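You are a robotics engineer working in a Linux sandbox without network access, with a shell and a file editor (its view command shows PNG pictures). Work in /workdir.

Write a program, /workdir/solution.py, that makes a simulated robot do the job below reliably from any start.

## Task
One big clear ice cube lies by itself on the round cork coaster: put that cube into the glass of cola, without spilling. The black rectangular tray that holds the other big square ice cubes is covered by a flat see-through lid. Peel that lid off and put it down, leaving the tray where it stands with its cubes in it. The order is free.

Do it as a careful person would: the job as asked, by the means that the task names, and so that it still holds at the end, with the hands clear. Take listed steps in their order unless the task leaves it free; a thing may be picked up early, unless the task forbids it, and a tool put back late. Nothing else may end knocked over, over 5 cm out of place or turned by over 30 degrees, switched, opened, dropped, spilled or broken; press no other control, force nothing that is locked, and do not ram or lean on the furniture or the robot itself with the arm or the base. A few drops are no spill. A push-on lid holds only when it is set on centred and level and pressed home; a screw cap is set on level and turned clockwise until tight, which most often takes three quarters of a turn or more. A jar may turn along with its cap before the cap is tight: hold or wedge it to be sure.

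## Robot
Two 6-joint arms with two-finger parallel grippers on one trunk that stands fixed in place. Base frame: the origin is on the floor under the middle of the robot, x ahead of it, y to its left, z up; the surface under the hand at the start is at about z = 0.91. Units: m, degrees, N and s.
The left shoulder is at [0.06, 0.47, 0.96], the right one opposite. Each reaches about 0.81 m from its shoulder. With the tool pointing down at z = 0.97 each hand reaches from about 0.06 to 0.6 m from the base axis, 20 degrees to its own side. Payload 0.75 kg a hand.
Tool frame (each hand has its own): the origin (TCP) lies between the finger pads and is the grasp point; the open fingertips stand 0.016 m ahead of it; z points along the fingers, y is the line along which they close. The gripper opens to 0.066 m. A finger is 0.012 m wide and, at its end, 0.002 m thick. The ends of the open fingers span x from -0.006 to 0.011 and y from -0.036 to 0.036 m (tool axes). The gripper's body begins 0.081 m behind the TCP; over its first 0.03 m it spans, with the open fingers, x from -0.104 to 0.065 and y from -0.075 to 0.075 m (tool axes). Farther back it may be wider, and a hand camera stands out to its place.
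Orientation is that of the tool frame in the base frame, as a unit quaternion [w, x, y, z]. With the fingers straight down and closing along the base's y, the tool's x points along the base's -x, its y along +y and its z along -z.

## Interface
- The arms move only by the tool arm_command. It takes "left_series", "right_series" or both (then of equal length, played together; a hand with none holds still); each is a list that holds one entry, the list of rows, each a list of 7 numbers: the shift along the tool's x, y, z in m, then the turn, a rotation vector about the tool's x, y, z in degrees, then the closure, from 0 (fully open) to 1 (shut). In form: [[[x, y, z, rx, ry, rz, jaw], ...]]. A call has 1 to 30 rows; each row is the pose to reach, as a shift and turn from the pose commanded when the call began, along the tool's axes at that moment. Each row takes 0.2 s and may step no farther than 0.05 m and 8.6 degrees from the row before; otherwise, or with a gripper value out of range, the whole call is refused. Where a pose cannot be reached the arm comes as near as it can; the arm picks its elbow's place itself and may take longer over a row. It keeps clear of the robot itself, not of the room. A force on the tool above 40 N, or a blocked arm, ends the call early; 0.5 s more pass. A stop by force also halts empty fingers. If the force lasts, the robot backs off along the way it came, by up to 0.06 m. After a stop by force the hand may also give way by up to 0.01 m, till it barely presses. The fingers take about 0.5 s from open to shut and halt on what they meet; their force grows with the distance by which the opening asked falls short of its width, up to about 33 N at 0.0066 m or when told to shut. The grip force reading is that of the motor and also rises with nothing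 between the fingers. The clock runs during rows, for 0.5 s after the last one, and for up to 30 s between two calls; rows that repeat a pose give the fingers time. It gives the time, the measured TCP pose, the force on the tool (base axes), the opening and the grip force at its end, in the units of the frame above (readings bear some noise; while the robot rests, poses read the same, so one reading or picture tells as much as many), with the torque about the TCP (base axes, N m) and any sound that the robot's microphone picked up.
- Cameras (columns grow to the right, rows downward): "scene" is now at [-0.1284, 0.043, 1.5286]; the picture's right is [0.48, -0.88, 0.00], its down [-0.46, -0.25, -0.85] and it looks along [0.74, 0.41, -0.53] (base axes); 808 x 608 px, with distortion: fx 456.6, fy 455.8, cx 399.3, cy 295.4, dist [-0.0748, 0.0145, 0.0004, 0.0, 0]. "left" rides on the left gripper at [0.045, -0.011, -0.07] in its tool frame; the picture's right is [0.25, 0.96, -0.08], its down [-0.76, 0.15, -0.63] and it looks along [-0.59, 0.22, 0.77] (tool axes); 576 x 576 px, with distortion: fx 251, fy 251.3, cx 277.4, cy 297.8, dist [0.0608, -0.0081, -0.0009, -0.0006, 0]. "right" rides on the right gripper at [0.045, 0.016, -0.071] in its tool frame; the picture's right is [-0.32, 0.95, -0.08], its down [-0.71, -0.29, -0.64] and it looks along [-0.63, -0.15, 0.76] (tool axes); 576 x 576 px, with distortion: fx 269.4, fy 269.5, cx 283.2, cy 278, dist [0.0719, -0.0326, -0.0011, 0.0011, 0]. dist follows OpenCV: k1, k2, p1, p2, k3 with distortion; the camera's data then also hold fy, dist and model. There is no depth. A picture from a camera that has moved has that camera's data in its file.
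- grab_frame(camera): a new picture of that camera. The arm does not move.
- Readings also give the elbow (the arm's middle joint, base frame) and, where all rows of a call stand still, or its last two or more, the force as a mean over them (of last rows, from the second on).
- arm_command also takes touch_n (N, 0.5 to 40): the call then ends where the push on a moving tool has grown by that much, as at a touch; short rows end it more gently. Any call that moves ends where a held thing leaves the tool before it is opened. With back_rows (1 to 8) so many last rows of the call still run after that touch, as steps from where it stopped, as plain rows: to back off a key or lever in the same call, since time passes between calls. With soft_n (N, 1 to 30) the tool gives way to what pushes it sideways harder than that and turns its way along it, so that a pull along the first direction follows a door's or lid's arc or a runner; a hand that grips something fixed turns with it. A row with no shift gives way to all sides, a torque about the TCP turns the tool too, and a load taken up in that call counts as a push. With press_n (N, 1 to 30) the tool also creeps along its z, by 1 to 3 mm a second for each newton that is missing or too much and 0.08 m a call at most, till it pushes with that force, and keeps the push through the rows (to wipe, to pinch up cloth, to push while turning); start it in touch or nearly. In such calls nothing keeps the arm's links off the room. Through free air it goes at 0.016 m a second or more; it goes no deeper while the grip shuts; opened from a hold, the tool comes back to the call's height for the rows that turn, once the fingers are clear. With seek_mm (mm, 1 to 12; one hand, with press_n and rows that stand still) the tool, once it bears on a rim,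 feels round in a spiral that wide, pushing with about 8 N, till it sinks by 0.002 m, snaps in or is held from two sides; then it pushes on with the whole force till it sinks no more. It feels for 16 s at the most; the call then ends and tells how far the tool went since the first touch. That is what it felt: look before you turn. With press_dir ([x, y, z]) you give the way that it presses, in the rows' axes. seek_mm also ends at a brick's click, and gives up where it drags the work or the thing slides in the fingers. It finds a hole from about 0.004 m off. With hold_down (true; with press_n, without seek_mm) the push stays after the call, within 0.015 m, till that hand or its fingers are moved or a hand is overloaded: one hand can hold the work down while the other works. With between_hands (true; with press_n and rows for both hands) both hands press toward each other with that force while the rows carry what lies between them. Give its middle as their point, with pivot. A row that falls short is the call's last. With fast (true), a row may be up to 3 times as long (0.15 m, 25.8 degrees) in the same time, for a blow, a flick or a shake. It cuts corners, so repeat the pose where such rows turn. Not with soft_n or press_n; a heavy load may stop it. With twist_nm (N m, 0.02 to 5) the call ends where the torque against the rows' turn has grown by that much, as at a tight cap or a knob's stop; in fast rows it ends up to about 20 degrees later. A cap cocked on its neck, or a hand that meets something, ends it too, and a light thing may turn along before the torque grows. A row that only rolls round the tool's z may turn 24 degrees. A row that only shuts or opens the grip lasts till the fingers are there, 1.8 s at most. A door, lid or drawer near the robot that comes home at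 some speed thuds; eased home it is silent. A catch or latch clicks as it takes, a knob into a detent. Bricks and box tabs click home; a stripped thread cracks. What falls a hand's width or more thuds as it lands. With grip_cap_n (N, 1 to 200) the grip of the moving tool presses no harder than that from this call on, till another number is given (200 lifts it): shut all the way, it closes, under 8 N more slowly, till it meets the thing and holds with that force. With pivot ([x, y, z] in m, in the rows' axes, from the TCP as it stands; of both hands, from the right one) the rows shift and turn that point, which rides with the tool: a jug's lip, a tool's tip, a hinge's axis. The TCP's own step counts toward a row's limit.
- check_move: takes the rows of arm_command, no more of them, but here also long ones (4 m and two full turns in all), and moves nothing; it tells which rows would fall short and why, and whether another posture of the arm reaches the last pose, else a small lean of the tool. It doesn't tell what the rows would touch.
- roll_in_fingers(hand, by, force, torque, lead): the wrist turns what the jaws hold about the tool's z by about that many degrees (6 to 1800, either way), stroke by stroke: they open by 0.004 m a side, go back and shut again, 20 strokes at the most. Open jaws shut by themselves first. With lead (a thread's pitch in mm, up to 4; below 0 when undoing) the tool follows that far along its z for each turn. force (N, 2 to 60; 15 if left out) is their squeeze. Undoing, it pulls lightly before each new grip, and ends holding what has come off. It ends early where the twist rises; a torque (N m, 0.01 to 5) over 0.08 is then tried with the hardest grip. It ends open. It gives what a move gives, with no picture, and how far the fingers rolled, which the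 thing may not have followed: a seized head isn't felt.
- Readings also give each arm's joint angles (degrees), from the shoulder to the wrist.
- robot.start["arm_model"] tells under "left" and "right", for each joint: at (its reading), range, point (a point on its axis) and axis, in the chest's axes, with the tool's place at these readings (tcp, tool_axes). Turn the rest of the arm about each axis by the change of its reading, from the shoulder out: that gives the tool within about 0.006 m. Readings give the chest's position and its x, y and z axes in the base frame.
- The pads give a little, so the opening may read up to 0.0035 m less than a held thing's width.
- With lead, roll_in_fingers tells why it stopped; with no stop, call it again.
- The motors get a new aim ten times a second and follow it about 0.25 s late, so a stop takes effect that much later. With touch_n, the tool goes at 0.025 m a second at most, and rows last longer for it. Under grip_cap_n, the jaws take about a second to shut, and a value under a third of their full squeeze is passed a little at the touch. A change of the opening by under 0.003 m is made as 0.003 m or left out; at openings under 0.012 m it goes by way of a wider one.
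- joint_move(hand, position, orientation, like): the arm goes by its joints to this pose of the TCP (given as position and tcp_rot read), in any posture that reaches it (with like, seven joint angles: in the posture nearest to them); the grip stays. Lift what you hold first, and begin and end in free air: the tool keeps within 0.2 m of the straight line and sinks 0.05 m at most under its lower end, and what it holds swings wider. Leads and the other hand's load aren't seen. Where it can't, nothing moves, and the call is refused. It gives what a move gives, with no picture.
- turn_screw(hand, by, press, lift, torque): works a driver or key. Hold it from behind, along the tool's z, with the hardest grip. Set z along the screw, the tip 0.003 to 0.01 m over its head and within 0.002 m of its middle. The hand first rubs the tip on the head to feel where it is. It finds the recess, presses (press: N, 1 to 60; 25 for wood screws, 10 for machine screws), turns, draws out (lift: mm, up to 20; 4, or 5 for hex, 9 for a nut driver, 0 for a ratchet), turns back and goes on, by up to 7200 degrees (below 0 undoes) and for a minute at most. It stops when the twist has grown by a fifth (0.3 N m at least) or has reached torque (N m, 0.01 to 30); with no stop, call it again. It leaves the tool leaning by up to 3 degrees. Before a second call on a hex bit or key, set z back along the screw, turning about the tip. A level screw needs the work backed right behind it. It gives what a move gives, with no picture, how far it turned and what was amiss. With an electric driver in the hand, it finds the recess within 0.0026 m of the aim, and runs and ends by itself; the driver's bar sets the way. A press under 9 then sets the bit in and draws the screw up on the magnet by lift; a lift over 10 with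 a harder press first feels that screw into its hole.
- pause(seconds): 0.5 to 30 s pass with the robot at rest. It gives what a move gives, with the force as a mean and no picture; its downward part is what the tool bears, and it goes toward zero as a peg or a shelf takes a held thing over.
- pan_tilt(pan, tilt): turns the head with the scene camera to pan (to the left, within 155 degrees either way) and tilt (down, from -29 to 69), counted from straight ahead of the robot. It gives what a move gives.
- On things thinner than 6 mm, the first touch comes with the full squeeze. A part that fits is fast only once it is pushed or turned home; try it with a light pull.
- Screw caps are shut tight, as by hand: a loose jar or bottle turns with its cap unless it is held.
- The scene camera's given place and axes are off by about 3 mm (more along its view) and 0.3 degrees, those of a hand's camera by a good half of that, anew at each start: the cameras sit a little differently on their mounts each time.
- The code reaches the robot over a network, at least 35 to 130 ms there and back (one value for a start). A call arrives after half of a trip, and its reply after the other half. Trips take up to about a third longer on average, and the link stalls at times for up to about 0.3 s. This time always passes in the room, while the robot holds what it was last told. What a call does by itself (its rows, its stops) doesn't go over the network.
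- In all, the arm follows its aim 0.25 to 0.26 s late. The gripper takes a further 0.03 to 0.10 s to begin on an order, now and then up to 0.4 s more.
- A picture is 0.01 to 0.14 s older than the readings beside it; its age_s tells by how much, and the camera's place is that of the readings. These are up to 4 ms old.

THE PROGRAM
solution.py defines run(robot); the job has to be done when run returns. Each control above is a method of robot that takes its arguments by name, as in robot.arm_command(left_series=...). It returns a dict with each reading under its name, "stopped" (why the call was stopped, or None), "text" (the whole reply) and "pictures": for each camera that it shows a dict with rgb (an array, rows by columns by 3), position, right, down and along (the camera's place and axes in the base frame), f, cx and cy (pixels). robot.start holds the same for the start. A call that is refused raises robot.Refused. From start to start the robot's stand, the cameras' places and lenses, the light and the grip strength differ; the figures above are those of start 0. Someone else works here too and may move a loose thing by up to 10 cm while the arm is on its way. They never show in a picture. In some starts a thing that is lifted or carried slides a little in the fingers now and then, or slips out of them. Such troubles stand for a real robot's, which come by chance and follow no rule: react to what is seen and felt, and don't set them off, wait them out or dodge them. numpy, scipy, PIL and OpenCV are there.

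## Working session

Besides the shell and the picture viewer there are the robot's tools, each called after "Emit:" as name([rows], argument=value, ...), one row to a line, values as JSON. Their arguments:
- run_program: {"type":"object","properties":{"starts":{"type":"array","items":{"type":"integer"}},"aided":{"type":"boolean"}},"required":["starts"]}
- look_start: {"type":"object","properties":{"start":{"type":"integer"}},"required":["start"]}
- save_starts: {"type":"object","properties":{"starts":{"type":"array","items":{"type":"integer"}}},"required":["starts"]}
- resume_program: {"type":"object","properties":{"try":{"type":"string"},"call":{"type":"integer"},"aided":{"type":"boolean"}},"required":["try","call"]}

Start 0 reads:
time: 0.0
left_position: [0.282, 0.3094, 1.1901]
left_tcp_rot: [-0.003, 0.001, 1.0, 0.002]
left_ft_force: [0.6, 0.0, 0.0]
left_ft_torque: [0.01, 0.02, 0.02]
left_finger_gap: 0.066
left_gripper_force: 0.1
left_joint angles: [35.9, -10.8, 0.0, 76.4, 0.1, 114.9, 35.7]
left_elbow: [0.0621, 0.4689, 1.2659]
right_position: [0.2998, -0.4696, 1.1579]
right_tcp_rot: [-0.003, -0.002, 1.0, -0.001]
right_ft_force: [0.9, -0.3, 0.3]
right_ft_torque: [-0.02, 0.03, -0.04]
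right_finger_gap: 0.066
right_gripper_force: 0.0
right_joint angles: [0.1, -19.4, 0.0, 90.9, -0.1, 108.9, -0.2]
right_elbow: [0.0171, -0.47, 1.263]
chest position: [0.0001, 0.0002, 0.96]
chest axes: [[1.0, 0.0, 0.0], [0.0, 1.0, 0.0], [0.0, 0.0, 1.0]]
head pan, tilt: [28.7, 32.0]
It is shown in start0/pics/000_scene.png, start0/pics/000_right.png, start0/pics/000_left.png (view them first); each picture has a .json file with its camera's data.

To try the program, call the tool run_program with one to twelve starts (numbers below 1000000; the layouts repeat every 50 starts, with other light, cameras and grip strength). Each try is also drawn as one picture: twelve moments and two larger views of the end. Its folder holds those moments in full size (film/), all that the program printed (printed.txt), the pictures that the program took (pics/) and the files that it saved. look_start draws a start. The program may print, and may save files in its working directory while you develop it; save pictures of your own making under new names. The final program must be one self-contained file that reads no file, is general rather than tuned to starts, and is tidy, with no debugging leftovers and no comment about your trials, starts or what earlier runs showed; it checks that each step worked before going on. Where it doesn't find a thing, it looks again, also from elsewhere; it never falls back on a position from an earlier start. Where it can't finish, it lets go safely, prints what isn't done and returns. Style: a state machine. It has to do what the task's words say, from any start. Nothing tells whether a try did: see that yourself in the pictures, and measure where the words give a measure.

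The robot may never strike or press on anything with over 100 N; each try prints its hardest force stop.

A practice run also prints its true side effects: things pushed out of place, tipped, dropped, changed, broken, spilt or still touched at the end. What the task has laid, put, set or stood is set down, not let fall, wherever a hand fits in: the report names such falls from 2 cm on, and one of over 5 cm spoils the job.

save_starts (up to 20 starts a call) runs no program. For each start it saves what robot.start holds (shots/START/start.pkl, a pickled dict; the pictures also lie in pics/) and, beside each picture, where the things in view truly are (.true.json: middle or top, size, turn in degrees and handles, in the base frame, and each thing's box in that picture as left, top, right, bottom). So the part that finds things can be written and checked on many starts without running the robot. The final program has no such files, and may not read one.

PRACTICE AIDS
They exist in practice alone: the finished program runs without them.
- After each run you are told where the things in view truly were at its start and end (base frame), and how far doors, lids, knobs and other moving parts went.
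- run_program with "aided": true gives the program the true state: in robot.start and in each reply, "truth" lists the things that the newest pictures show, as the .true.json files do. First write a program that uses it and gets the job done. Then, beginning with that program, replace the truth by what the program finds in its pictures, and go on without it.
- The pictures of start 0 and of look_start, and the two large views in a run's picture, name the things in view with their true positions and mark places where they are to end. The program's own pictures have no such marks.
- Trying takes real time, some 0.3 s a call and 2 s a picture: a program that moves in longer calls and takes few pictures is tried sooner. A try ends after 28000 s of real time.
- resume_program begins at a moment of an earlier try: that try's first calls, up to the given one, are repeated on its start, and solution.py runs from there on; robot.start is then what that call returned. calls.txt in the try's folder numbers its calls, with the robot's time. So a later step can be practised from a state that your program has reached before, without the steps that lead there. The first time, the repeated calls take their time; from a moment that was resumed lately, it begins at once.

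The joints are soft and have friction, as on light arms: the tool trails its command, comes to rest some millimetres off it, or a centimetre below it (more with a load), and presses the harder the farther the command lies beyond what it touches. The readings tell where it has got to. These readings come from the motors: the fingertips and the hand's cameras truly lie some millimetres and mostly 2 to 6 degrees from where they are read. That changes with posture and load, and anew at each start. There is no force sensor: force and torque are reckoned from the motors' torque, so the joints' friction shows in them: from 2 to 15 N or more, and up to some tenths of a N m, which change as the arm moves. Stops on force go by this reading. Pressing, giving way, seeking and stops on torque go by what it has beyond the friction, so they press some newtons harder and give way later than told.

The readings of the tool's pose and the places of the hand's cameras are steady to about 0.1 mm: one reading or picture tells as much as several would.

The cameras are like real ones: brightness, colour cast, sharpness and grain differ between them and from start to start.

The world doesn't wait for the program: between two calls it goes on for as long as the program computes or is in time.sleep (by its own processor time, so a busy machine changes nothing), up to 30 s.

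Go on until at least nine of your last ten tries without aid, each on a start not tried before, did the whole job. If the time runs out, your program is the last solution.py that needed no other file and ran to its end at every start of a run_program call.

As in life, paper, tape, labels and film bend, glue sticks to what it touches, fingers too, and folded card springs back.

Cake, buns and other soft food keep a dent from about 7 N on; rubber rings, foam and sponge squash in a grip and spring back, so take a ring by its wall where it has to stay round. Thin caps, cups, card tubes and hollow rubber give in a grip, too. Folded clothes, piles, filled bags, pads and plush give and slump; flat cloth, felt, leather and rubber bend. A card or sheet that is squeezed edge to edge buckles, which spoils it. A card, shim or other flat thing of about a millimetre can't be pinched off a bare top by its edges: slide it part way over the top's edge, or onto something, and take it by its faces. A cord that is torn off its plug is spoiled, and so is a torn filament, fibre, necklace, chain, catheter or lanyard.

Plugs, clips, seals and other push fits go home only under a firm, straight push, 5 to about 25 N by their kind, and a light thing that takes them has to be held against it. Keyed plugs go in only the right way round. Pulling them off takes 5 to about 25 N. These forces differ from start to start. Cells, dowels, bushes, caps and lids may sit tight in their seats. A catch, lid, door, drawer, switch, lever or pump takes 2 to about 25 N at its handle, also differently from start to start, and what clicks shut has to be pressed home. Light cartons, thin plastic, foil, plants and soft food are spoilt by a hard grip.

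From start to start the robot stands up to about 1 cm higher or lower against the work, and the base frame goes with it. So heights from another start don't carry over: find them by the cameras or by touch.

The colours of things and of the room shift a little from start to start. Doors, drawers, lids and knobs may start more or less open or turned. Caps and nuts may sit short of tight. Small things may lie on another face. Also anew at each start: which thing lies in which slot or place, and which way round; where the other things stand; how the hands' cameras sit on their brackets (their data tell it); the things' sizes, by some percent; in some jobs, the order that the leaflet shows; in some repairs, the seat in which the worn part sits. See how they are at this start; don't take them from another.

```bash
cd /workdir; ls -laR . | head -50; cat start0/pics/*.json; nproc; free -g; python3 -c "import cv2, numpy, scipy; print(cv2.__version__, numpy.__version__, scipy.__version__)"; python3 --version
```

```text
.:
total 16
drwxr-xr-x  4 agent agent 4096 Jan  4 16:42 .
drwxr-xr-x 22 root  root  4096 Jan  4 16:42 ..
drwxr-xr-x  2 agent agent 4096 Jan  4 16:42 pics
drwxr-xr-x  3 agent agent 4096 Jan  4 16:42 start0

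./pics:
total 8
drwxr-xr-x 2 agent agent 4096 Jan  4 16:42 .
drwxr-xr-x 4 agent agent 4096 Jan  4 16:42 ..

./start0:
total 12
drwxr-xr-x 3 agent agent 4096 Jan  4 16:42 .
drwxr-xr-x 4 agent agent 4096 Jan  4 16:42 ..
drwxr-xr-x 2 agent agent 4096 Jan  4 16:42 pics

./start0/pics:
total 1796
drwxr-xr-x 2 agent agent   4096 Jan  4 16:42 .
drwxr-xr-x 3 agent agent   4096 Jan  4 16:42 ..
-rw-r--r-- 1 agent agent    278 Jan  1  1970 000_left.json
-rw-r--r-- 1 agent agent 543113 Jan  1  1970 000_left.png
-rw-r--r-- 1 agent agent    279 Jan  1  1970 000_right.json
-rw-r--r-- 1 agent agent 524534 Jan  1  1970 000_right.png
-rw-r--r-- 1 agent agent    273 Jan  1  1970 000_scene.json
-rw-r--r-- 1 agent agent 744824 Jan  1  1970 000_scene.png
{"position": [0.2378, 0.2986, 1.2606], "right": [-0.2531, 0.9635, 0.0874], "down": [0.7686, 0.1455, 0.6229], "along": [0.5874, 0.2248, -0.7774], "f": 251.0, "cx": 277.4, "cy": 297.8, "fy": 251.3, "dist": [0.0608, -0.0081, -0.0009, -0.0006, 0], "model": "radial", "age_s": 0.053}{"position": [0.2553, -0.4544, 1.2293], "right": [0.3139, 0.9467, 0.0716], "down": [0.7142, -0.2851, 0.6393], "along": [0.6257, -0.1496, -0.7656], "f": 269.4, "cx": 283.2, "cy": 278.0, "fy": 269.5, "dist": [0.0719, -0.0326, -0.0011, 0.0011, 0], "model": "radial", "age_s": 0.027}{"position": [-0.1284, 0.043, 1.5286], "right": [0.4799, -0.8773, 0.0], "down": [-0.4647, -0.2542, -0.8482], "along": [0.7441, 0.4071, -0.5297], "f": 456.6, "cx": 399.3, "cy": 295.4, "fy": 455.8, "dist": [-0.0748, 0.0145, 0.0004, 0.0, 0], "model": "radial", "age_s": 0.033}2
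               total        used        free      shared  buff/cache   available
Mem:               3           0           3           0           0           3
Swap:              0           0           0
4.12.0 2.3.5 1.16.1
Python 3.13.15
```

View /workdir/start0/pics/000_scene.png

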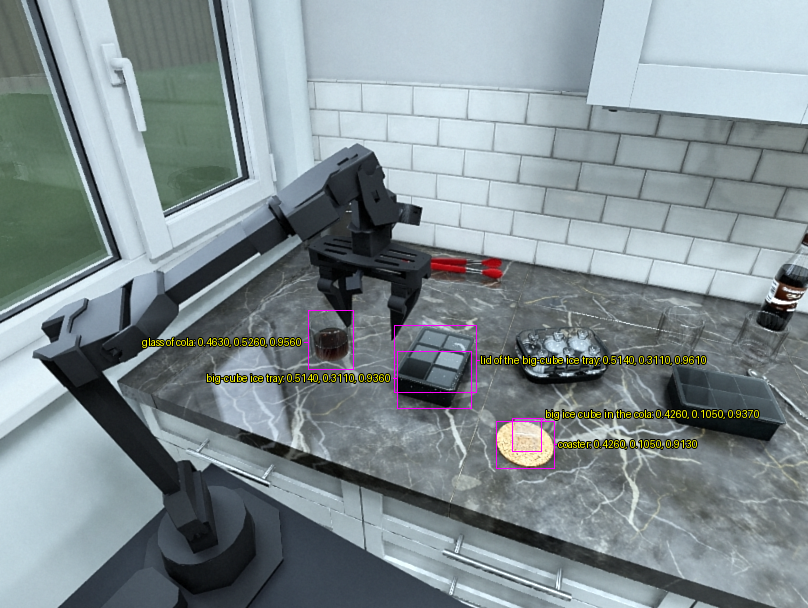

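View /workdir/start0/pics/000_left.png

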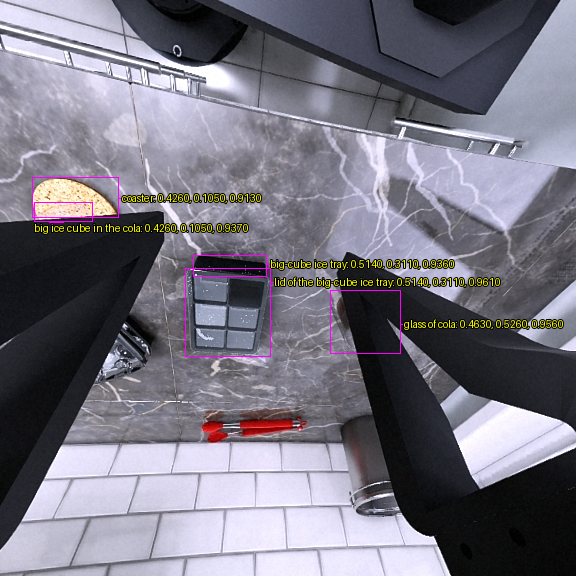

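View /workdir/start0/pics/000_right.png

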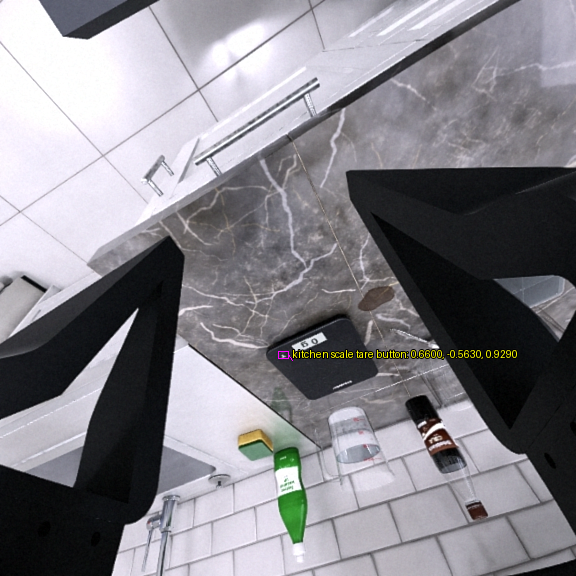

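Emit:
save_starts(starts=[0,1,2,3,4,5,6,7,8,9,10,11,12,13,14,15,16,17,18,19])

```text
shots/0: start.pkl, pics/000_scene.true.json, pics/000_right.true.json, pics/000_left.true.json
shots/1: start.pkl, pics/000_scene.true.json, pics/000_right.true.json, pics/000_left.true.json
shots/2: start.pkl, pics/000_scene.true.json, pics/000_right.true.json, pics/000_left.true.json
shots/3: start.pkl, pics/000_scene.true.json, pics/000_right.true.json, pics/000_left.true.json
shots/4: start.pkl, pics/000_scene.true.json, pics/000_right.true.json, pics/000_left.true.json
shots/5: start.pkl, pics/000_scene.true.json, pics/000_right.true.json, pics/000_left.true.json
shots/6: start.pkl, pics/000_scene.true.json, pics/000_right.true.json, pics/000_left.true.json
shots/7: start.pkl, pics/000_scene.true.json, pics/000_right.true.json, pics/000_left.true.json
shots/8: start.pkl, pics/000_scene.true.json, pics/000_right.true.json, pics/000_left.true.json
shots/9: start.pkl, pics/000_scene.true.json, pics/000_right.true.json, pics/000_left.true.json
shots/10: start.pkl, pics/000_scene.true.json, pics/000_right.true.json, pics/000_left.true.json
shots/11: start.pkl, pics/000_scene.true.json, pics/000_right.true.json, pics/000_left.true.json
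shots/12: start.pkl, pics/000_scene.true.json, pics/000_right.true.json, pics/000_left.true.json
shots/13: start.pkl, pics/000_scene.true.json, pics/000_right.true.json, pics/000_left.true.json
shots/14: start.pkl, pics/000_scene.true.json, pics/000_right.true.json, pics/000_left.true.json
shots/15: start.pkl, pics/000_scene.true.json, pics/000_right.true.json, pics/000_left.true.json
shots/16: start.pkl, pics/000_scene.true.json, pics/000_right.true.json, pics/000_left.true.json
shots/17: start.pkl, pics/000_scene.true.json, pics/000_right.true.json, pics/000_left.true.json
shots/18: start.pkl, pics/000_scene.true.json, pics/000_right.true.json, pics/000_left.true.json
shots/19: start.pkl, pics/000_scene.true.json, pics/000_right.true.json, pics/000_left.true.json
```

```bash
cd /workdir; ls -R shots/0; cat shots/0/pics/*.true.json; python3 -c "
import pickle
s=pickle.load(open('shots/0/start.pkl','rb'))
for k,v in s.items():
    if k=='pictures':
        for c,p in v.items(): print(c,{a:(b if a!='rgb' else b.shape) for a,b in p.items()})
    else: print(k,':',v)
"
```

```text
shots/0:
pics
start.pkl

shots/0/pics:
000_left.json
000_left.png
000_left.true.json
000_right.json
000_right.png
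000_right.true.json
000_scene.json
000_scene.png
000_scene.true.json
{"time_s": 0.0, "things": [{"name": "big ice cube in the cola", "centre": [0.426, 0.105, 0.937], "size": [0.041, 0.041, 0.041], "yaw": -68.0, "tilt": 0, "foot_top_z": [0.916, 0.957], "box": [34, 202, 92, 221]}, {"name": "glass of cola", "centre": [0.463, 0.526, 0.956], "size": [0.087, 0.087, 0.092], "yaw": -66.0, "tilt": 0, "foot_top_z": [0.91, 1.003], "box": [330, 290, 400, 353]}, {"name": "big-cube ice tray", "centre": [0.514, 0.311, 0.936], "size": [0.166, 0.112, 0.051], "yaw": 7.0, "tilt": 0, "foot_top_z": [0.91, 0.961], "box": [193, 255, 266, 276]}, {"name": "lid of the big-cube ice tray", "centre": [0.514, 0.311, 0.961], "size": [0.17, 0.116, 0.006], "yaw": 7.0, "tilt": 0, "foot_top_z": [0.958, 0.963], "box": [185, 268, 270, 356]}, {"name": "coaster", "centre": [0.426, 0.105, 0.913], "size": [0.095, 0.095, 0.006], "yaw": -68.0, "tilt": 0, "foot_top_z": [0.91, 0.916], "box": [32, 177, 118, 217]}, {"name": "kitchen scale tare button", "centre": [0.66, -0.563, 0.929], "handles": [[0.66, -0.563, 0.931]], "moves": "slides", "axis": [0.0, 0.0, -1.0], "now": -0.0, "shut_open": [0.0, 0.002]}]}{"time_s": 0.0, "things": [{"name": "big ice cube in the cola", "centre": [0.426, 0.105, 0.937], "size": [0.041, 0.041, 0.041], "yaw": -68.0, "tilt": 0, "foot_top_z": [0.916, 0.957]}, {"name": "glass of cola", "centre": [0.463, 0.526, 0.956], "size": [0.087, 0.087, 0.092], "yaw": -66.0, "tilt": 0, "foot_top_z": [0.91, 1.003]}, {"name": "big-cube ice tray", "centre": [0.514, 0.311, 0.936], "size": [0.166, 0.112, 0.051], "yaw": 7.0, "tilt": 0, "foot_top_z": [0.91, 0.961]}, {"name": "lid of the big-cube ice tray", "centre": [0.514, 0.311, 0.961], "size": [0.17, 0.116, 0.006], "yaw": 7.0, "tilt": 0, "foot_top_z": [0.958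, 0.963]}, {"name": "coaster", "centre": [0.426, 0.105, 0.913], "size": [0.095, 0.095, 0.006], "yaw": -68.0, "tilt": 0, "foot_top_z": [0.91, 0.916]}, {"name": "kitchen scale tare button", "centre": [0.66, -0.563, 0.929], "handles": [[0.66, -0.563, 0.931]], "moves": "slides", "axis": [0.0, 0.0, -1.0], "now": -0.0, "shut_open": [0.0, 0.002], "box": [278, 351, 288, 358]}]}{"time_s": 0.0, "things": [{"name": "big ice cube in the cola", "centre": [0.426, 0.105, 0.937], "size": [0.041, 0.041, 0.041], "yaw": -68.0, "tilt": 0, "foot_top_z": [0.916, 0.957], "box": [512, 418, 541, 451]}, {"name": "glass of cola", "centre": [0.463, 0.526, 0.956], "size": [0.087, 0.087, 0.092], "yaw": -66.0, "tilt": 0, "foot_top_z": [0.91, 1.003], "box": [308, 310, 353, 369]}, {"name": "big-cube ice tray", "centre": [0.514, 0.311, 0.936], "size": [0.166, 0.112, 0.051], "yaw": 7.0, "tilt": 0, "foot_top_z": [0.91, 0.961], "box": [397, 351, 471, 408]}, {"name": "lid of the big-cube ice tray", "centre": [0.514, 0.311, 0.961], "size": [0.17, 0.116, 0.006], "yaw": 7.0, "tilt": 0, "foot_top_z": [0.958, 0.963], "box": [394, 325, 476, 392]}, {"name": "coaster", "centre": [0.426, 0.105, 0.913], "size": [0.095, 0.095, 0.006], "yaw": -68.0, "tilt": 0, "foot_top_z": [0.91, 0.916], "box": [496, 421, 554, 468]}, {"name": "kitchen scale tare button", "centre": [0.66, -0.563, 0.929], "handles": [[0.66, -0.563, 0.931]], "moves": "slides", "axis": [0.0, 0.0, -1.0], "now": -0.0, "shut_open": [0.0, 0.002]}]}stopped : None
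text : time: 0.0
left_position: [0.282, 0.3094, 1.1901]
left_tcp_rot: [-0.003, 0.001, 1.0, 0.002]
left_ft_force: [0.6, 0.0, 0.0]
left_ft_torque: [0.01, 0.02, 0.02]
left_finger_gap: 0.066
left_gripper_force: 0.1
left_joint angles: [35.9, -10.8, 0.0, 76.4, 0.1, 114.9, 35.7]
left_elbow: [0.0621, 0.4689, 1.2659]
right_position: [0.2998, -0.4696, 1.1579]
right_tcp_rot: [-0.003, -0.002, 1.0, -0.001]
right_ft_force: [0.9, -0.3, 0.3]
right_ft_torque: [-0.02, 0.03, -0.04]
right_finger_gap: 0.066
right_gripper_force: 0.0
right_joint angles: [0.1, -19.4, 0.0, 90.9, -0.1, 108.9, -0.2]
right_elbow: [0.0171, -0.47, 1.263]
chest position: [0.0001, 0.0002, 0.96]
chest axes: [[1.0, 0.0, 0.0], [0.0, 1.0, 0.0], [0.0, 0.0, 1.0]]
head pan, tilt: [28.7, 32.0]
time : 0.0
left_position : [0.282, 0.3094, 1.1901]
left_tcp_rot : [-0.003, 0.001, 1.0, 0.002]
left_ft_force : [0.6, 0.0, 0.0]
left_ft_torque : [0.01, 0.02, 0.02]
left_finger_gap : 0.066
left_gripper_force : 0.1
left_joint angles : [35.9, -10.8, 0.0, 76.4, 0.1, 114.9, 35.7]
left_elbow : [0.0621, 0.4689, 1.2659]
right_position : [0.2998, -0.4696, 1.1579]
right_tcp_rot : [-0.003, -0.002, 1.0, -0.001]
right_ft_force : [0.9, -0.3, 0.3]
right_ft_torque : [-0.02, 0.03, -0.04]
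right_finger_gap : 0.066
right_gripper_force : 0.0
right_joint angles : [0.1, -19.4, 0.0, 90.9, -0.1, 108.9, -0.2]
right_elbow : [0.0171, -0.47, 1.263]
chest position : [0.0001, 0.0002, 0.96]
chest axes : [[1.0, 0.0, 0.0], [0.0, 1.0, 0.0], [0.0, 0.0, 1.0]]
head pan, tilt : [28.7, 32.0]
scene {'position': array([-0.1284,  0.043 ,  1.5286]), 'right': array([ 0.4799, -0.8773,  0.    ]), 'down': array([-0.4647, -0.2542, -0.8482]), 'along': array([ 0.7441,  0.4071, -0.5297]), 'f': 456.6, 'cx': 399.3, 'cy': 295.4, 'fy': 455.8, 'dist': array([-0.0748,  0.0145,  0.0004,  0.    ,  0.    ]), 'model': 'radial', 'age_s': 0.033, 'rgb': (608, 808, 3)}
right {'position': array([ 0.2553, -0.4544,  1.2293]), 'right': array([0.3139, 0.9467, 0.0716]), 'down': array([ 0.7142, -0.2851,  0.6393]), 'along': array([ 0.6257, -0.1496, -0.7656]), 'f': 269.4, 'cx': 283.2, 'cy': 278.0, 'fy': 269.5, 'dist': array([ 0.0719, -0.0326, -0.0011,  0.0011,  0.    ]), 'model': 'radial', 'age_s': 0.027, 'rgb': (576, 576, 3)}
left {'position': array([0.2378, 0.2986, 1.2606]), 'right': array([-0.2531,  0.9635,  0.0874]), 'down': array([0.7686, 0.1455, 0.6229]), 'along': array([ 0.5874,  0.2248, -0.7774]), 'f': 251.0, 'cx': 277.4, 'cy': 297.8, 'fy': 251.3, 'dist': array([ 0.0608, -0.0081, -0.0009, -0.0006,  0.    ]), 'model': 'radial', 'age_s': 0.053, 'rgb': (576, 576, 3)}
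arm_model : {'left': {'at': [35.85, -10.8, 0.0, 76.36, 0.09, 114.91, 35.73], 'range': [[-175.0, 175.0], [-104.0, 70.0], [0.0, 0.0], [2.0, 178.0], [-175.0, 175.0], [-105.0, 126.0], [-175.0, 175.0]], 'point': [[0.06, 0.47, -0.0481], [0.06, 0.47, 0.0], [0.06, 0.47, 0.0], [0.0618, 0.4687, 0.3058], [0.2094, 0.362, 0.3886], [0.2832, 0.3087, 0.43], [0.2824, 0.3091, 0.3252]], 'axis': [[0.0, 0.0, -1.0], [0.5857, 0.8105, 0.0], [0.0, 0.0, 0.0], [0.5857, 0.8105, 0.0], [-0.7379, 0.5332, -0.4137], [0.5862, 0.8101, -0.0014], [0.0074, -0.0036, 1.0]], 'slides': [False, False, False, False, False, False, False], 'tcp': [0.2818, 0.3094, 0.2302], 'tool_axes': [[-1.0, 0.0019, 0.0066], [0.0019, 1.0, 0.0036], [-0.0066, 0.0036, -1.0]]}, 'right': {'at': [0.09, -19.36, 0.0, 90.91, -0.07, 108.87, -0.17], 'range': [[-175.0, 175.0], [-104.0, 70.0], [0.0, 0.0], [2.0, 178.0], [-175.0, 175.0], [-105.0, 126.0], [-175.0, 175.0]], 'point': [[0.06, -0.47, -0.048], [0.06, -0.47, 0.0], [0.06, -0.47, 0.0], [0.0167, -0.4701, 0.3028], [0.2065, -0.4698, 0.3661], [0.3013, -0.4696, 0.3977], [0.3006, -0.4697, 0.293]], 'axis': [[0.0, 0.0, 1.0], [-0.0016, 1.0, 0.0], [0.0, 0.0, 0.0], [-0.0016, 1.0, 0.0], [0.9486, 0.0015, 0.3164], [-0.0012, 1.0, -0.0011], [-0.0073, -0.0011, -1.0]], 'slides': [False, False, False, False, False, False, False], 'tcp': [0.2999, -0.4698, 0.198], 'tool_axes': [[-1.0, -0.0034, 0.0066], [-0.0034, 1.0, -0.0011], [-0.0066, -0.0011, -1.0]]}}
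```

```bash
cd /workdir; cat > summ.py <<'E'
import pickle,json,sys,glob,os
for n in sorted(int(os.path.basename(d)) for d in glob.glob('shots/*')):
    s=pickle.load(open(f'shots/{n}/start.pkl','rb'))
    t=json.load(open(f'shots/{n}/pics/000_scene.true.json'))['things']
    print(n,'L',s['left_position'],'R',s['right_position'],s['head pan, tilt'],s['pictures']['scene']['position'])
    for x in t:
        if 'size' in x: print('    ',x['name'][:22].ljust(22),x['centre'],x['size'],x['yaw'],x['foot_top_z'],x.get('box'), x.get('handles',''))
E
python3 summ.py
python3 -c "
from PIL import Image
for k in range(0,20,4):
    W=Image.new('RGB',(1616,1216))
    for i in range(4):
        W.paste(Image.open(f'shots/{k+i}/pics/000_scene.png'),((i%2)*808,(i//2)*608))
    W.save(f'pics/m{k}.png')
"
```

```text
0 L [0.282, 0.3094, 1.1901] R [0.2998, -0.4696, 1.1579] [28.7, 32.0] [-0.1284  0.043   1.5286]
     big ice cube in the co [0.426, 0.105, 0.937] [0.041, 0.041, 0.041] -68.0 [0.916, 0.957] [512, 418, 541, 451] 
     glass of cola          [0.463, 0.526, 0.956] [0.087, 0.087, 0.092] -66.0 [0.91, 1.003] [308, 310, 353, 369] 
     big-cube ice tray      [0.514, 0.311, 0.936] [0.166, 0.112, 0.051] 7.0 [0.91, 0.961] [397, 351, 471, 408] 
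     lid of the big-cube ic [0.514, 0.311, 0.961] [0.17, 0.116, 0.006] 7.0 [0.958, 0.963] [394, 325, 476, 392] 
     coaster                [0.426, 0.105, 0.913] [0.095, 0.095, 0.006] -68.0 [0.91, 0.916] [496, 421, 554, 468] 
1 L [0.2456, 0.3397, 1.2227] R [0.2999, -0.4697, 1.1579] [24.7, 51.3] [-0.1382  0.0316  1.5003]
     big ice cube in the co [0.433, 0.095, 0.931] [0.041, 0.041, 0.041] -89.0 [0.911, 0.952] [477, 275, 504, 305] 
     glass of cola          [0.446, 0.54, 0.951] [0.087, 0.087, 0.092] -75.0 [0.905, 0.997] [281, 193, 326, 248] 
     big-cube ice tray      [0.53, 0.319, 0.931] [0.166, 0.112, 0.051] 6.0 [0.905, 0.956] [373, 217, 439, 267] 
     lid of the big-cube ic [0.53, 0.319, 0.955] [0.17, 0.116, 0.006] 6.0 [0.953, 0.958] [371, 198, 442, 253] 
     coaster                [0.433, 0.095, 0.908] [0.096, 0.096, 0.006] -89.0 [0.905, 0.911] [465, 281, 513, 316] 
2 L [0.2937, 0.1991, 1.1847] R [0.2999, -0.4705, 1.1576] [13.5, 33.0] [-0.1203  0.0208  1.527 ]
     big ice cube in the co [0.468, -0.108, 0.932] [0.041, 0.041, 0.041] -96.0 [0.912, 0.953] [516, 410, 543, 443] 
     glass of cola          [0.51, 0.31, 0.952] [0.087, 0.087, 0.092] -91.0 [0.906, 0.998] [289, 335, 336, 398] 
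     big-cube ice tray      [0.573, 0.093, 0.931] [0.166, 0.112, 0.051] 0.0 [0.906, 0.957] [393, 387, 450, 412] 
     lid of the big-cube ic [0.573, 0.093, 0.956] [0.17, 0.116, 0.006] 0.0 [0.953, 0.959] [390, 333, 461, 396] 
     lid of the spare ice t [0.664, -0.427, 0.956] [0.17, 0.116, 0.006] -86.0 [0.953, 0.959] [636, 347, 736, 397] 
     spare ice tray         [0.664, -0.427, 0.931] [0.166, 0.112, 0.051] -86.0 [0.906, 0.957] [632, 353, 731, 412] 
     coaster                [0.468, -0.108, 0.909] [0.099, 0.099, 0.006] -96.0 [0.906, 0.912] [499, 413, 556, 459] 
3 L [0.2984, 0.2937, 1.194] R [0.3002, -0.4698, 1.1573] [15.2, 40.1] [-0.1251  0.0223  1.5161]
     big ice cube in the co [0.493, -0.018, 0.941] [0.041, 0.041, 0.041] -84.0 [0.921, 0.962] [509, 319, 534, 349] 
     glass of cola          [0.607, 0.398, 0.961] [0.087, 0.087, 0.092] -101.0 [0.915, 1.007] [315, 230, 353, 286] 
     big-cube ice tray      [0.632, 0.153, 0.94] [0.166, 0.112, 0.051] -7.0 [0.915, 0.966] [410, 263, 478, 312] 
     lid of the spare ice t [0.662, -0.374, 0.965] [0.17, 0.116, 0.006] -93.0 [0.963, 0.968] [660, 274, 757, 327] 
     lid of the big-cube ic [0.632, 0.153, 0.965] [0.17, 0.116, 0.006] -7.0 [0.962, 0.968] [406, 240, 482, 297] 
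     spare ice tray         [0.662, -0.374, 0.94] [0.166, 0.112, 0.051] -93.0 [0.915, 0.966] [655, 282, 752, 342] 
4 L [0.2837, 0.3972, 1.1803] R [0.3, -0.4692, 1.1575] [31.3, 34.7] [-0.1316  0.0458  1.5244]
     big ice cube in the co [0.392, 0.182, 0.927] [0.041, 0.041, 0.041] -90.0 [0.906, 0.947] [501, 393, 532, 429] 
     glass of cola          [0.458, 0.618, 0.947] [0.087, 0.087, 0.092] -82.0 [0.901, 0.993] [314, 272, 357, 330] 
     big-cube ice tray      [0.508, 0.388, 0.926] [0.166, 0.112, 0.051] 3.0 [0.901, 0.952] [400, 316, 481, 374] 
     lid of the big-cube ic [0.508, 0.388, 0.951] [0.17, 0.116, 0.006] 3.0 [0.948, 0.954] [396, 293, 485, 358] 
     coaster                [0.392, 0.182, 0.904] [0.096, 0.096, 0.006] -90.0 [0.901, 0.906] [486, 398, 544, 444] 
     kitchen scale          [0.674, -0.435, 0.91] [0.17, 0.22, 0.018] -87.0 [0.901, 0.919] [835, 381, 865, 467] 
5 L [0.268, 0.2312, 1.1819] R [0.2999, -0.4699, 1.1575] [23.6, 46.1] [-0.1333  0.0322  1.5074]
     big ice cube in the co [0.394, -0.071, 0.929] [0.041, 0.041, 0.041] -92.0 [0.908, 0.949] [561, 328, 588, 359] 
     glass of cola          [0.429, 0.327, 0.949] [0.087, 0.087, 0.092] -77.0 [0.903, 0.995] [372, 240, 413, 297] 
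     big-cube ice tray      [0.497, 0.13, 0.928] [0.166, 0.112, 0.051] 2.0 [0.903, 0.954] [454, 293, 507, 320] 
     lid of the big-cube ic [0.497, 0.13, 0.953] [0.17, 0.116, 0.006] 2.0 [0.95, 0.956] [453, 243, 523, 307] 
     lid of the spare ice t [0.604, -0.387, 0.953] [0.17, 0.116, 0.006] -84.0 [0.95, 0.956] [692, 282, 792, 340] 
     spare ice tray         [0.604, -0.387, 0.928] [0.166, 0.112, 0.051] -84.0 [0.903, 0.954] [685, 289, 784, 352] 
     coaster                [0.394, -0.071, 0.906] [0.098, 0.098, 0.006] -92.0 [0.903, 0.908] [545, 330, 597, 373] 
6 L [0.2688, 0.3211, 1.196] R [0.3004, -0.4694, 1.1571] [23.9, 32.9] [-0.1255  0.0361  1.5271]
     big ice cube in the co [0.458, 0.067, 0.943] [0.041, 0.041, 0.041] -116.0 [0.922, 0.963] [490, 371, 515, 398] 
     glass of cola          [0.574, 0.495, 0.962] [0.087, 0.087, 0.092] -104.0 [0.916, 1.009] [343, 284, 375, 326] 
     big-cube ice tray      [0.606, 0.257, 0.942] [0.166, 0.112, 0.051] -7.0 [0.916, 0.967] [412, 315, 473, 356] 
     lid of the big-cube ic [0.606, 0.257, 0.967] [0.17, 0.116, 0.006] -7.0 [0.964, 0.969] [410, 297, 476, 344] 
     coaster                [0.458, 0.067, 0.919] [0.1, 0.1, 0.006] -116.0 [0.916, 0.922] [478, 374, 524, 410] 
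     kitchen scale          [0.639, -0.583, 0.925] [0.17, 0.22, 0.018] -97.0 [0.916, 0.934] [771, 375, 838, 460] 
     lid of the spare ice t [0.635, -0.27, 0.967] [0.17, 0.116, 0.006] -93.0 [0.964, 0.969] [625, 341, 716, 398] 
     spare ice tray         [0.635, -0.27, 0.942] [0.166, 0.112, 0.051] -93.0 [0.916, 0.967] [620, 350, 710, 410] 
7 L [0.268, 0.2319, 1.1908] R [0.3, -0.4705, 1.1571] [2.0, 48.8] [-0.129   0.0027  1.5037]
     big ice cube in the co [0.436, -0.084, 0.937] [0.041, 0.041, 0.041] -81.0 [0.917, 0.958] [440, 254, 468, 284] 
     glass of cola          [0.453, 0.307, 0.957] [0.087, 0.087, 0.092] -92.0 [0.911, 1.003] [208, 216, 267, 284] 
     big-cube ice tray      [0.524, 0.119, 0.937] [0.166, 0.112, 0.051] 6.0 [0.911, 0.962] [316, 254, 375, 274] 
     lid of the big-cube ic [0.524, 0.119, 0.961] [0.17, 0.116, 0.006] 6.0 [0.959, 0.964] [312, 196, 378, 258] 
     lid of the spare ice t [0.67, -0.388, 0.962] [0.17, 0.116, 0.006] -80.0 [0.959, 0.964] [544, 167, 638, 208] 
     spare ice tray         [0.67, -0.388, 0.937] [0.166, 0.112, 0.051] -80.0 [0.911, 0.962] [543, 180, 634, 224] 
8 L [0.3057, 0.1805, 1.1881] R [0.3001, -0.47, 1.1573] [20.6, 36.9] [-0.1256  0.0306  1.5209]
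     big ice cube in the co [0.402, -0.102, 0.936] [0.041, 0.041, 0.041] -95.0 [0.915, 0.956] [574, 398, 607, 436] 
     glass of cola          [0.458, 0.304, 0.956] [0.087, 0.087, 0.092] -77.0 [0.909, 1.002] [350, 297, 396, 361] 
     big-cube ice tray      [0.512, 0.092, 0.935] [0.166, 0.112, 0.051] 1.0 [0.909, 0.96] [450, 361, 511, 390] 
     lid of the big-cube ic [0.512, 0.092, 0.96] [0.17, 0.116, 0.006] 1.0 [0.957, 0.963] [448, 303, 524, 375] 
     lid of the spare ice t [0.614, -0.426, 0.96] [0.17, 0.116, 0.006] -85.0 [0.957, 0.963] [720, 335, 827, 397] 
     spare ice tray         [0.614, -0.426, 0.935] [0.166, 0.112, 0.051] -85.0 [0.909, 0.96] [713, 342, 827, 415] 
     coaster                [0.402, -0.102, 0.912] [0.1, 0.1, 0.006] -95.0 [0.909, 0.915] [555, 401, 619, 453] 
9 L [0.2907, 0.3009, 1.186] R [0.3, -0.4703, 1.1579] [16.0, 48.5] [-0.1317  0.0215  1.5042]
     big ice cube in the co [0.399, -0.02, 0.933] [0.041, 0.041, 0.041] -76.0 [0.913, 0.954] [521, 297, 549, 326] 
     glass of cola          [0.471, 0.366, 0.953] [0.087, 0.087, 0.092] -79.0 [0.907, 0.999] [317, 206, 367, 270] 
     big-cube ice tray      [0.504, 0.173, 0.932] [0.166, 0.112, 0.051] 2.0 [0.907, 0.958] [405, 241, 474, 294] 
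     lid of the big-cube ic [0.504, 0.173, 0.957] [0.17, 0.116, 0.006] 2.0 [0.954, 0.96] [401, 213, 479, 279] 
     lid of the spare ice t [0.61, -0.344, 0.957] [0.17, 0.116, 0.006] -84.0 [0.954, 0.96] [664, 233, 762, 284] 
     spare ice tray         [0.61, -0.344, 0.932] [0.166, 0.112, 0.051] -84.0 [0.907, 0.958] [658, 241, 756, 299] 
     coaster                [0.399, -0.02, 0.91] [0.095, 0.095, 0.006] -76.0 [0.907, 0.913] [506, 301, 559, 343] 
10 L [0.3045, 0.1825, 1.1958] R [0.3001, -0.47, 1.1574] [11.0, 36.4] [-0.1213  0.0167  1.5218]
     big ice cube in the co [0.443, -0.098, 0.944] [0.041, 0.041, 0.041] -105.0 [0.924, 0.965] [530, 374, 562, 412] 
     glass of cola          [0.535, 0.32, 0.964] [0.087, 0.087, 0.092] -80.0 [0.918, 1.01] [285, 282, 337, 350] 
     big-cube ice tray      [0.57, 0.106, 0.943] [0.166, 0.112, 0.051] -4.0 [0.918, 0.969] [391, 317, 465, 371] 
     lid of the big-cube ic [0.57, 0.106, 0.968] [0.17, 0.116, 0.006] -4.0 [0.965, 0.971] [387, 285, 470, 354] 
     lid of the spare ice t [0.627, -0.419, 0.968] [0.17, 0.116, 0.006] -90.0 [0.965, 0.971] [668, 304, 778, 360] 
     spare ice tray         [0.627, -0.419, 0.943] [0.166, 0.112, 0.051] -90.0 [0.918, 0.969] [664, 313, 771, 376] 
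     coaster                [0.443, -0.098, 0.921] [0.096, 0.096, 0.006] -105.0 [0.918, 0.924] [513, 379, 574, 428] 
11 L [0.2595, 0.3288, 1.1958] R [0.3003, -0.4694, 1.1568] [13.5, 33.0] [-0.1204  0.0208  1.5269]
     big ice cube in the co [0.483, 0.053, 0.942] [0.041, 0.041, 0.041] -82.0 [0.921, 0.962] [458, 379, 479, 404] 
     glass of cola          [0.592, 0.454, 0.962] [0.087, 0.087, 0.092] -92.0 [0.916, 1.008] [302, 305, 334, 354] 
     big-cube ice tray      [0.622, 0.245, 0.941] [0.166, 0.112, 0.051] -6.0 [0.916, 0.967] [366, 326, 428, 372] 
     lid of the big-cube ic [0.622, 0.245, 0.966] [0.17, 0.116, 0.006] -6.0 [0.963, 0.969] [364, 311, 431, 358] 
     lid of the spare ice t [0.661, -0.282, 0.966] [0.17, 0.116, 0.006] -92.0 [0.963, 0.969] [580, 333, 661, 376] 
     coaster                [0.483, 0.053, 0.919] [0.098, 0.098, 0.006] -82.0 [0.916, 0.921] [445, 383, 490, 417] 
12 L [0.278, 0.3137, 1.195] R [0.2999, -0.4706, 1.1577] [10.2, 33.8] [-0.1197  0.0157  1.5258]
     big ice cube in the co [0.495, 0.106, 0.942] [0.041, 0.041, 0.041] -69.0 [0.921, 0.962] [394, 354, 420, 384] 
     glass of cola          [0.541, 0.52, 0.961] [0.087, 0.087, 0.092] -71.0 [0.915, 1.007] [186, 289, 234, 349] 
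     big-cube ice tray      [0.592, 0.327, 0.941] [0.166, 0.112, 0.051] 5.0 [0.915, 0.966] [270, 303, 340, 359] 
     lid of the big-cube ic [0.592, 0.327, 0.965] [0.17, 0.116, 0.006] 5.0 [0.962, 0.968] [266, 288, 341, 343] 
     coaster                [0.495, 0.106, 0.918] [0.096, 0.096, 0.006] -69.0 [0.915, 0.921] [380, 361, 433, 398] 
13 L [0.2677, 0.2329, 1.1826] R [0.3004, -0.4701, 1.157] [13.4, 43.1] [-0.1265  0.0191  1.5117]
     big ice cube in the co [0.493, -0.039, 0.93] [0.041, 0.041, 0.041] -91.0 [0.909, 0.95] [482, 289, 504, 316] 
     glass of cola          [0.604, 0.369, 0.949] [0.087, 0.087, 0.092] -100.0 [0.903, 0.996] [306, 213, 344, 264] 
     big-cube ice tray      [0.618, 0.153, 0.929] [0.166, 0.112, 0.051] -4.0 [0.903, 0.954] [383, 242, 443, 287] 
     lid of the big-cube ic [0.618, 0.153, 0.954] [0.17, 0.116, 0.006] -4.0 [0.951, 0.956] [381, 222, 447, 273] 
     lid of the spare ice t [0.667, -0.372, 0.954] [0.17, 0.116, 0.006] -90.0 [0.951, 0.956] [603, 245, 688, 289] 
     spare ice tray         [0.667, -0.372, 0.929] [0.166, 0.112, 0.051] -90.0 [0.903, 0.954] [599, 253, 682, 303] 
     coaster                [0.493, -0.039, 0.906] [0.1, 0.1, 0.006] -91.0 [0.903, 0.909] [468, 294, 515, 329] 
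14 L [0.278, 0.3131, 1.1805] R [0.3002, -0.4702, 1.1575] [11.2, 47.8] [-0.1296  0.0154  1.505 ]
     big ice cube in the co [0.448, 0.052, 0.927] [0.041, 0.041, 0.041] -80.0 [0.906, 0.947] [427, 258, 451, 287] 
     glass of cola          [0.528, 0.46, 0.947] [0.087, 0.087, 0.092] -82.0 [0.901, 0.993] [222, 180, 274, 241] 
     big-cube ice tray      [0.574, 0.231, 0.926] [0.166, 0.112, 0.051] -4.0 [0.901, 0.952] [324, 198, 396, 256] 
     lid of the big-cube ic [0.574, 0.231, 0.951] [0.17, 0.116, 0.006] -4.0 [0.948, 0.954] [320, 181, 398, 240] 
     coaster                [0.448, 0.052, 0.904] [0.099, 0.099, 0.006] -80.0 [0.901, 0.906] [412, 263, 465, 301] 
     lid of the spare ice t [0.631, -0.294, 0.951] [0.17, 0.116, 0.006] -90.0 [0.948, 0.954] [576, 203, 667, 252] 
     spare ice tray         [0.631, -0.294, 0.926] [0.166, 0.112, 0.051] -90.0 [0.901, 0.952] [573, 214, 662, 267] 
     kitchen scale          [0.651, -0.606, 0.91] [0.17, 0.22, 0.018] -94.0 [0.901, 0.919] [707, 218, 809, 300] 
15 L [0.2647, 0.1198, 1.1798] R [0.3001, -0.4699, 1.1573] [3.1, 49.8] [-0.1299  0.0042  1.5025]
     big ice cube in the co [0.406, -0.165, 0.928] [0.041, 0.041, 0.041] -85.0 [0.907, 0.948] [486, 288, 512, 316] 
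     glass of cola          [0.51, 0.28, 0.947] [0.087, 0.087, 0.092] -78.0 [0.901, 0.993] [251, 220, 302, 280] 
     big-cube ice tray      [0.543, 0.033, 0.927] [0.166, 0.112, 0.051] -5.0 [0.901, 0.952] [366, 268, 420, 287] 
     lid of the spare ice t [0.583, -0.493, 0.952] [0.17, 0.116, 0.006] -91.0 [0.949, 0.954] [598, 220, 692, 261] 
     spare ice tray         [0.583, -0.493, 0.927] [0.166, 0.112, 0.051] -91.0 [0.901, 0.952] [594, 227, 688, 275] 
     lid of the big-cube ic [0.543, 0.033, 0.951] [0.17, 0.116, 0.006] -5.0 [0.948, 0.954] [363, 214, 429, 273] 
     coaster                [0.406, -0.165, 0.904] [0.093, 0.093, 0.006] -85.0 [0.901, 0.907] [472, 293, 521, 330] 
16 L [0.2766, 0.3152, 1.2242] R [0.3003, -0.4698, 1.1576] [52.2, 41.3] [-0.1554  0.0664  1.5145]
     big ice cube in the co [0.509, 0.412, 0.943] [0.041, 0.041, 0.041] -33.0 [0.922, 0.963] [547, 276, 575, 303] 
     glass of cola          [0.281, 0.795, 0.963] [0.087, 0.087, 0.092] -49.0 [0.917, 1.009] [335, 214, 375, 261] 
     big-cube ice tray      [0.467, 0.649, 0.942] [0.166, 0.112, 0.051] 38.0 [0.917, 0.968] [432, 252, 484, 276] 
     coaster                [0.509, 0.412, 0.919] [0.095, 0.095, 0.006] -33.0 [0.917, 0.922] [534, 283, 583, 315] 
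17 L [0.2583, 0.1323, 1.1878] R [0.3003, -0.471, 1.1572] [4.0, 36.4] [-0.1199  0.0061  1.5218]
     big ice cube in the co [0.404, -0.11, 0.935] [0.041, 0.041, 0.041] -92.0 [0.915, 0.956] [479, 410, 509, 445] 
     glass of cola          [0.514, 0.306, 0.955] [0.087, 0.087, 0.092] -104.0 [0.909, 1.001] [219, 327, 276, 394] 
     big-cube ice tray      [0.543, 0.066, 0.935] [0.166, 0.112, 0.051] -6.0 [0.909, 0.96] [348, 384, 414, 408] 
     lid of the spare ice t [0.582, -0.46, 0.959] [0.17, 0.116, 0.006] -92.0 [0.957, 0.962] [624, 327, 733, 376] 
     spare ice tray         [0.582, -0.46, 0.935] [0.166, 0.112, 0.051] -92.0 [0.909, 0.96] [620, 336, 728, 394] 
     lid of the big-cube ic [0.543, 0.066, 0.959] [0.17, 0.116, 0.006] -6.0 [0.956, 0.962] [344, 320, 425, 390] 
     coaster                [0.404, -0.11, 0.912] [0.093, 0.093, 0.006] -92.0 [0.909, 0.915] [462, 415, 522, 463] 
18 L [0.3009, 0.2912, 1.1946] R [0.2999, -0.4701, 1.1579] [18.4, 34.1] [-0.123   0.0279  1.5253]
     big ice cube in the co [0.395, -0.053, 0.941] [0.041, 0.041, 0.041] -100.0 [0.921, 0.962] [543, 424, 578, 464] 
     glass of cola          [0.477, 0.362, 0.961] [0.087, 0.087, 0.092] -109.0 [0.915, 1.008] [310, 315, 358, 379] 
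     big-cube ice tray      [0.533, 0.145, 0.941] [0.166, 0.112, 0.051] -2.0 [0.915, 0.966] [415, 351, 491, 406] 
     lid of the big-cube ic [0.533, 0.145, 0.966] [0.17, 0.116, 0.006] -2.0 [0.963, 0.968] [413, 318, 497, 390] 
     lid of the spare ice t [0.606, -0.377, 0.966] [0.17, 0.116, 0.006] -88.0 [0.963, 0.968] [696, 351, 811, 419] 
     spare ice tray         [0.606, -0.377, 0.941] [0.166, 0.112, 0.051] -88.0 [0.915, 0.966] [690, 360, 804, 435] 
     coaster                [0.395, -0.053, 0.918] [0.099, 0.099, 0.006] -100.0 [0.915, 0.921] [525, 427, 590, 481] 
19 L [0.2952, 0.197, 1.1904] R [0.3, -0.4697, 1.1575] [23.2, 46.6] [-0.1335  0.0315  1.5068]
     big ice cube in the co [0.538, -0.059, 0.938] [0.041, 0.041, 0.041] -88.0 [0.917, 0.958] [576, 271, 605, 303] 
     glass of cola          [0.543, 0.367, 0.958] [0.087, 0.087, 0.092] -87.0 [0.912, 1.004] [351, 189, 395, 250] 
     big-cube ice tray      [0.632, 0.146, 0.937] [0.166, 0.112, 0.051] 6.0 [0.912, 0.963] [458, 240, 516, 268] 
     lid of the big-cube ic [0.632, 0.146, 0.962] [0.17, 0.116, 0.006] 6.0 [0.959, 0.965] [457, 191, 528, 251] 
     coaster                [0.538, -0.059, 0.914] [0.095, 0.095, 0.006] -88.0 [0.912, 0.917] [560, 277, 613, 316] 
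```

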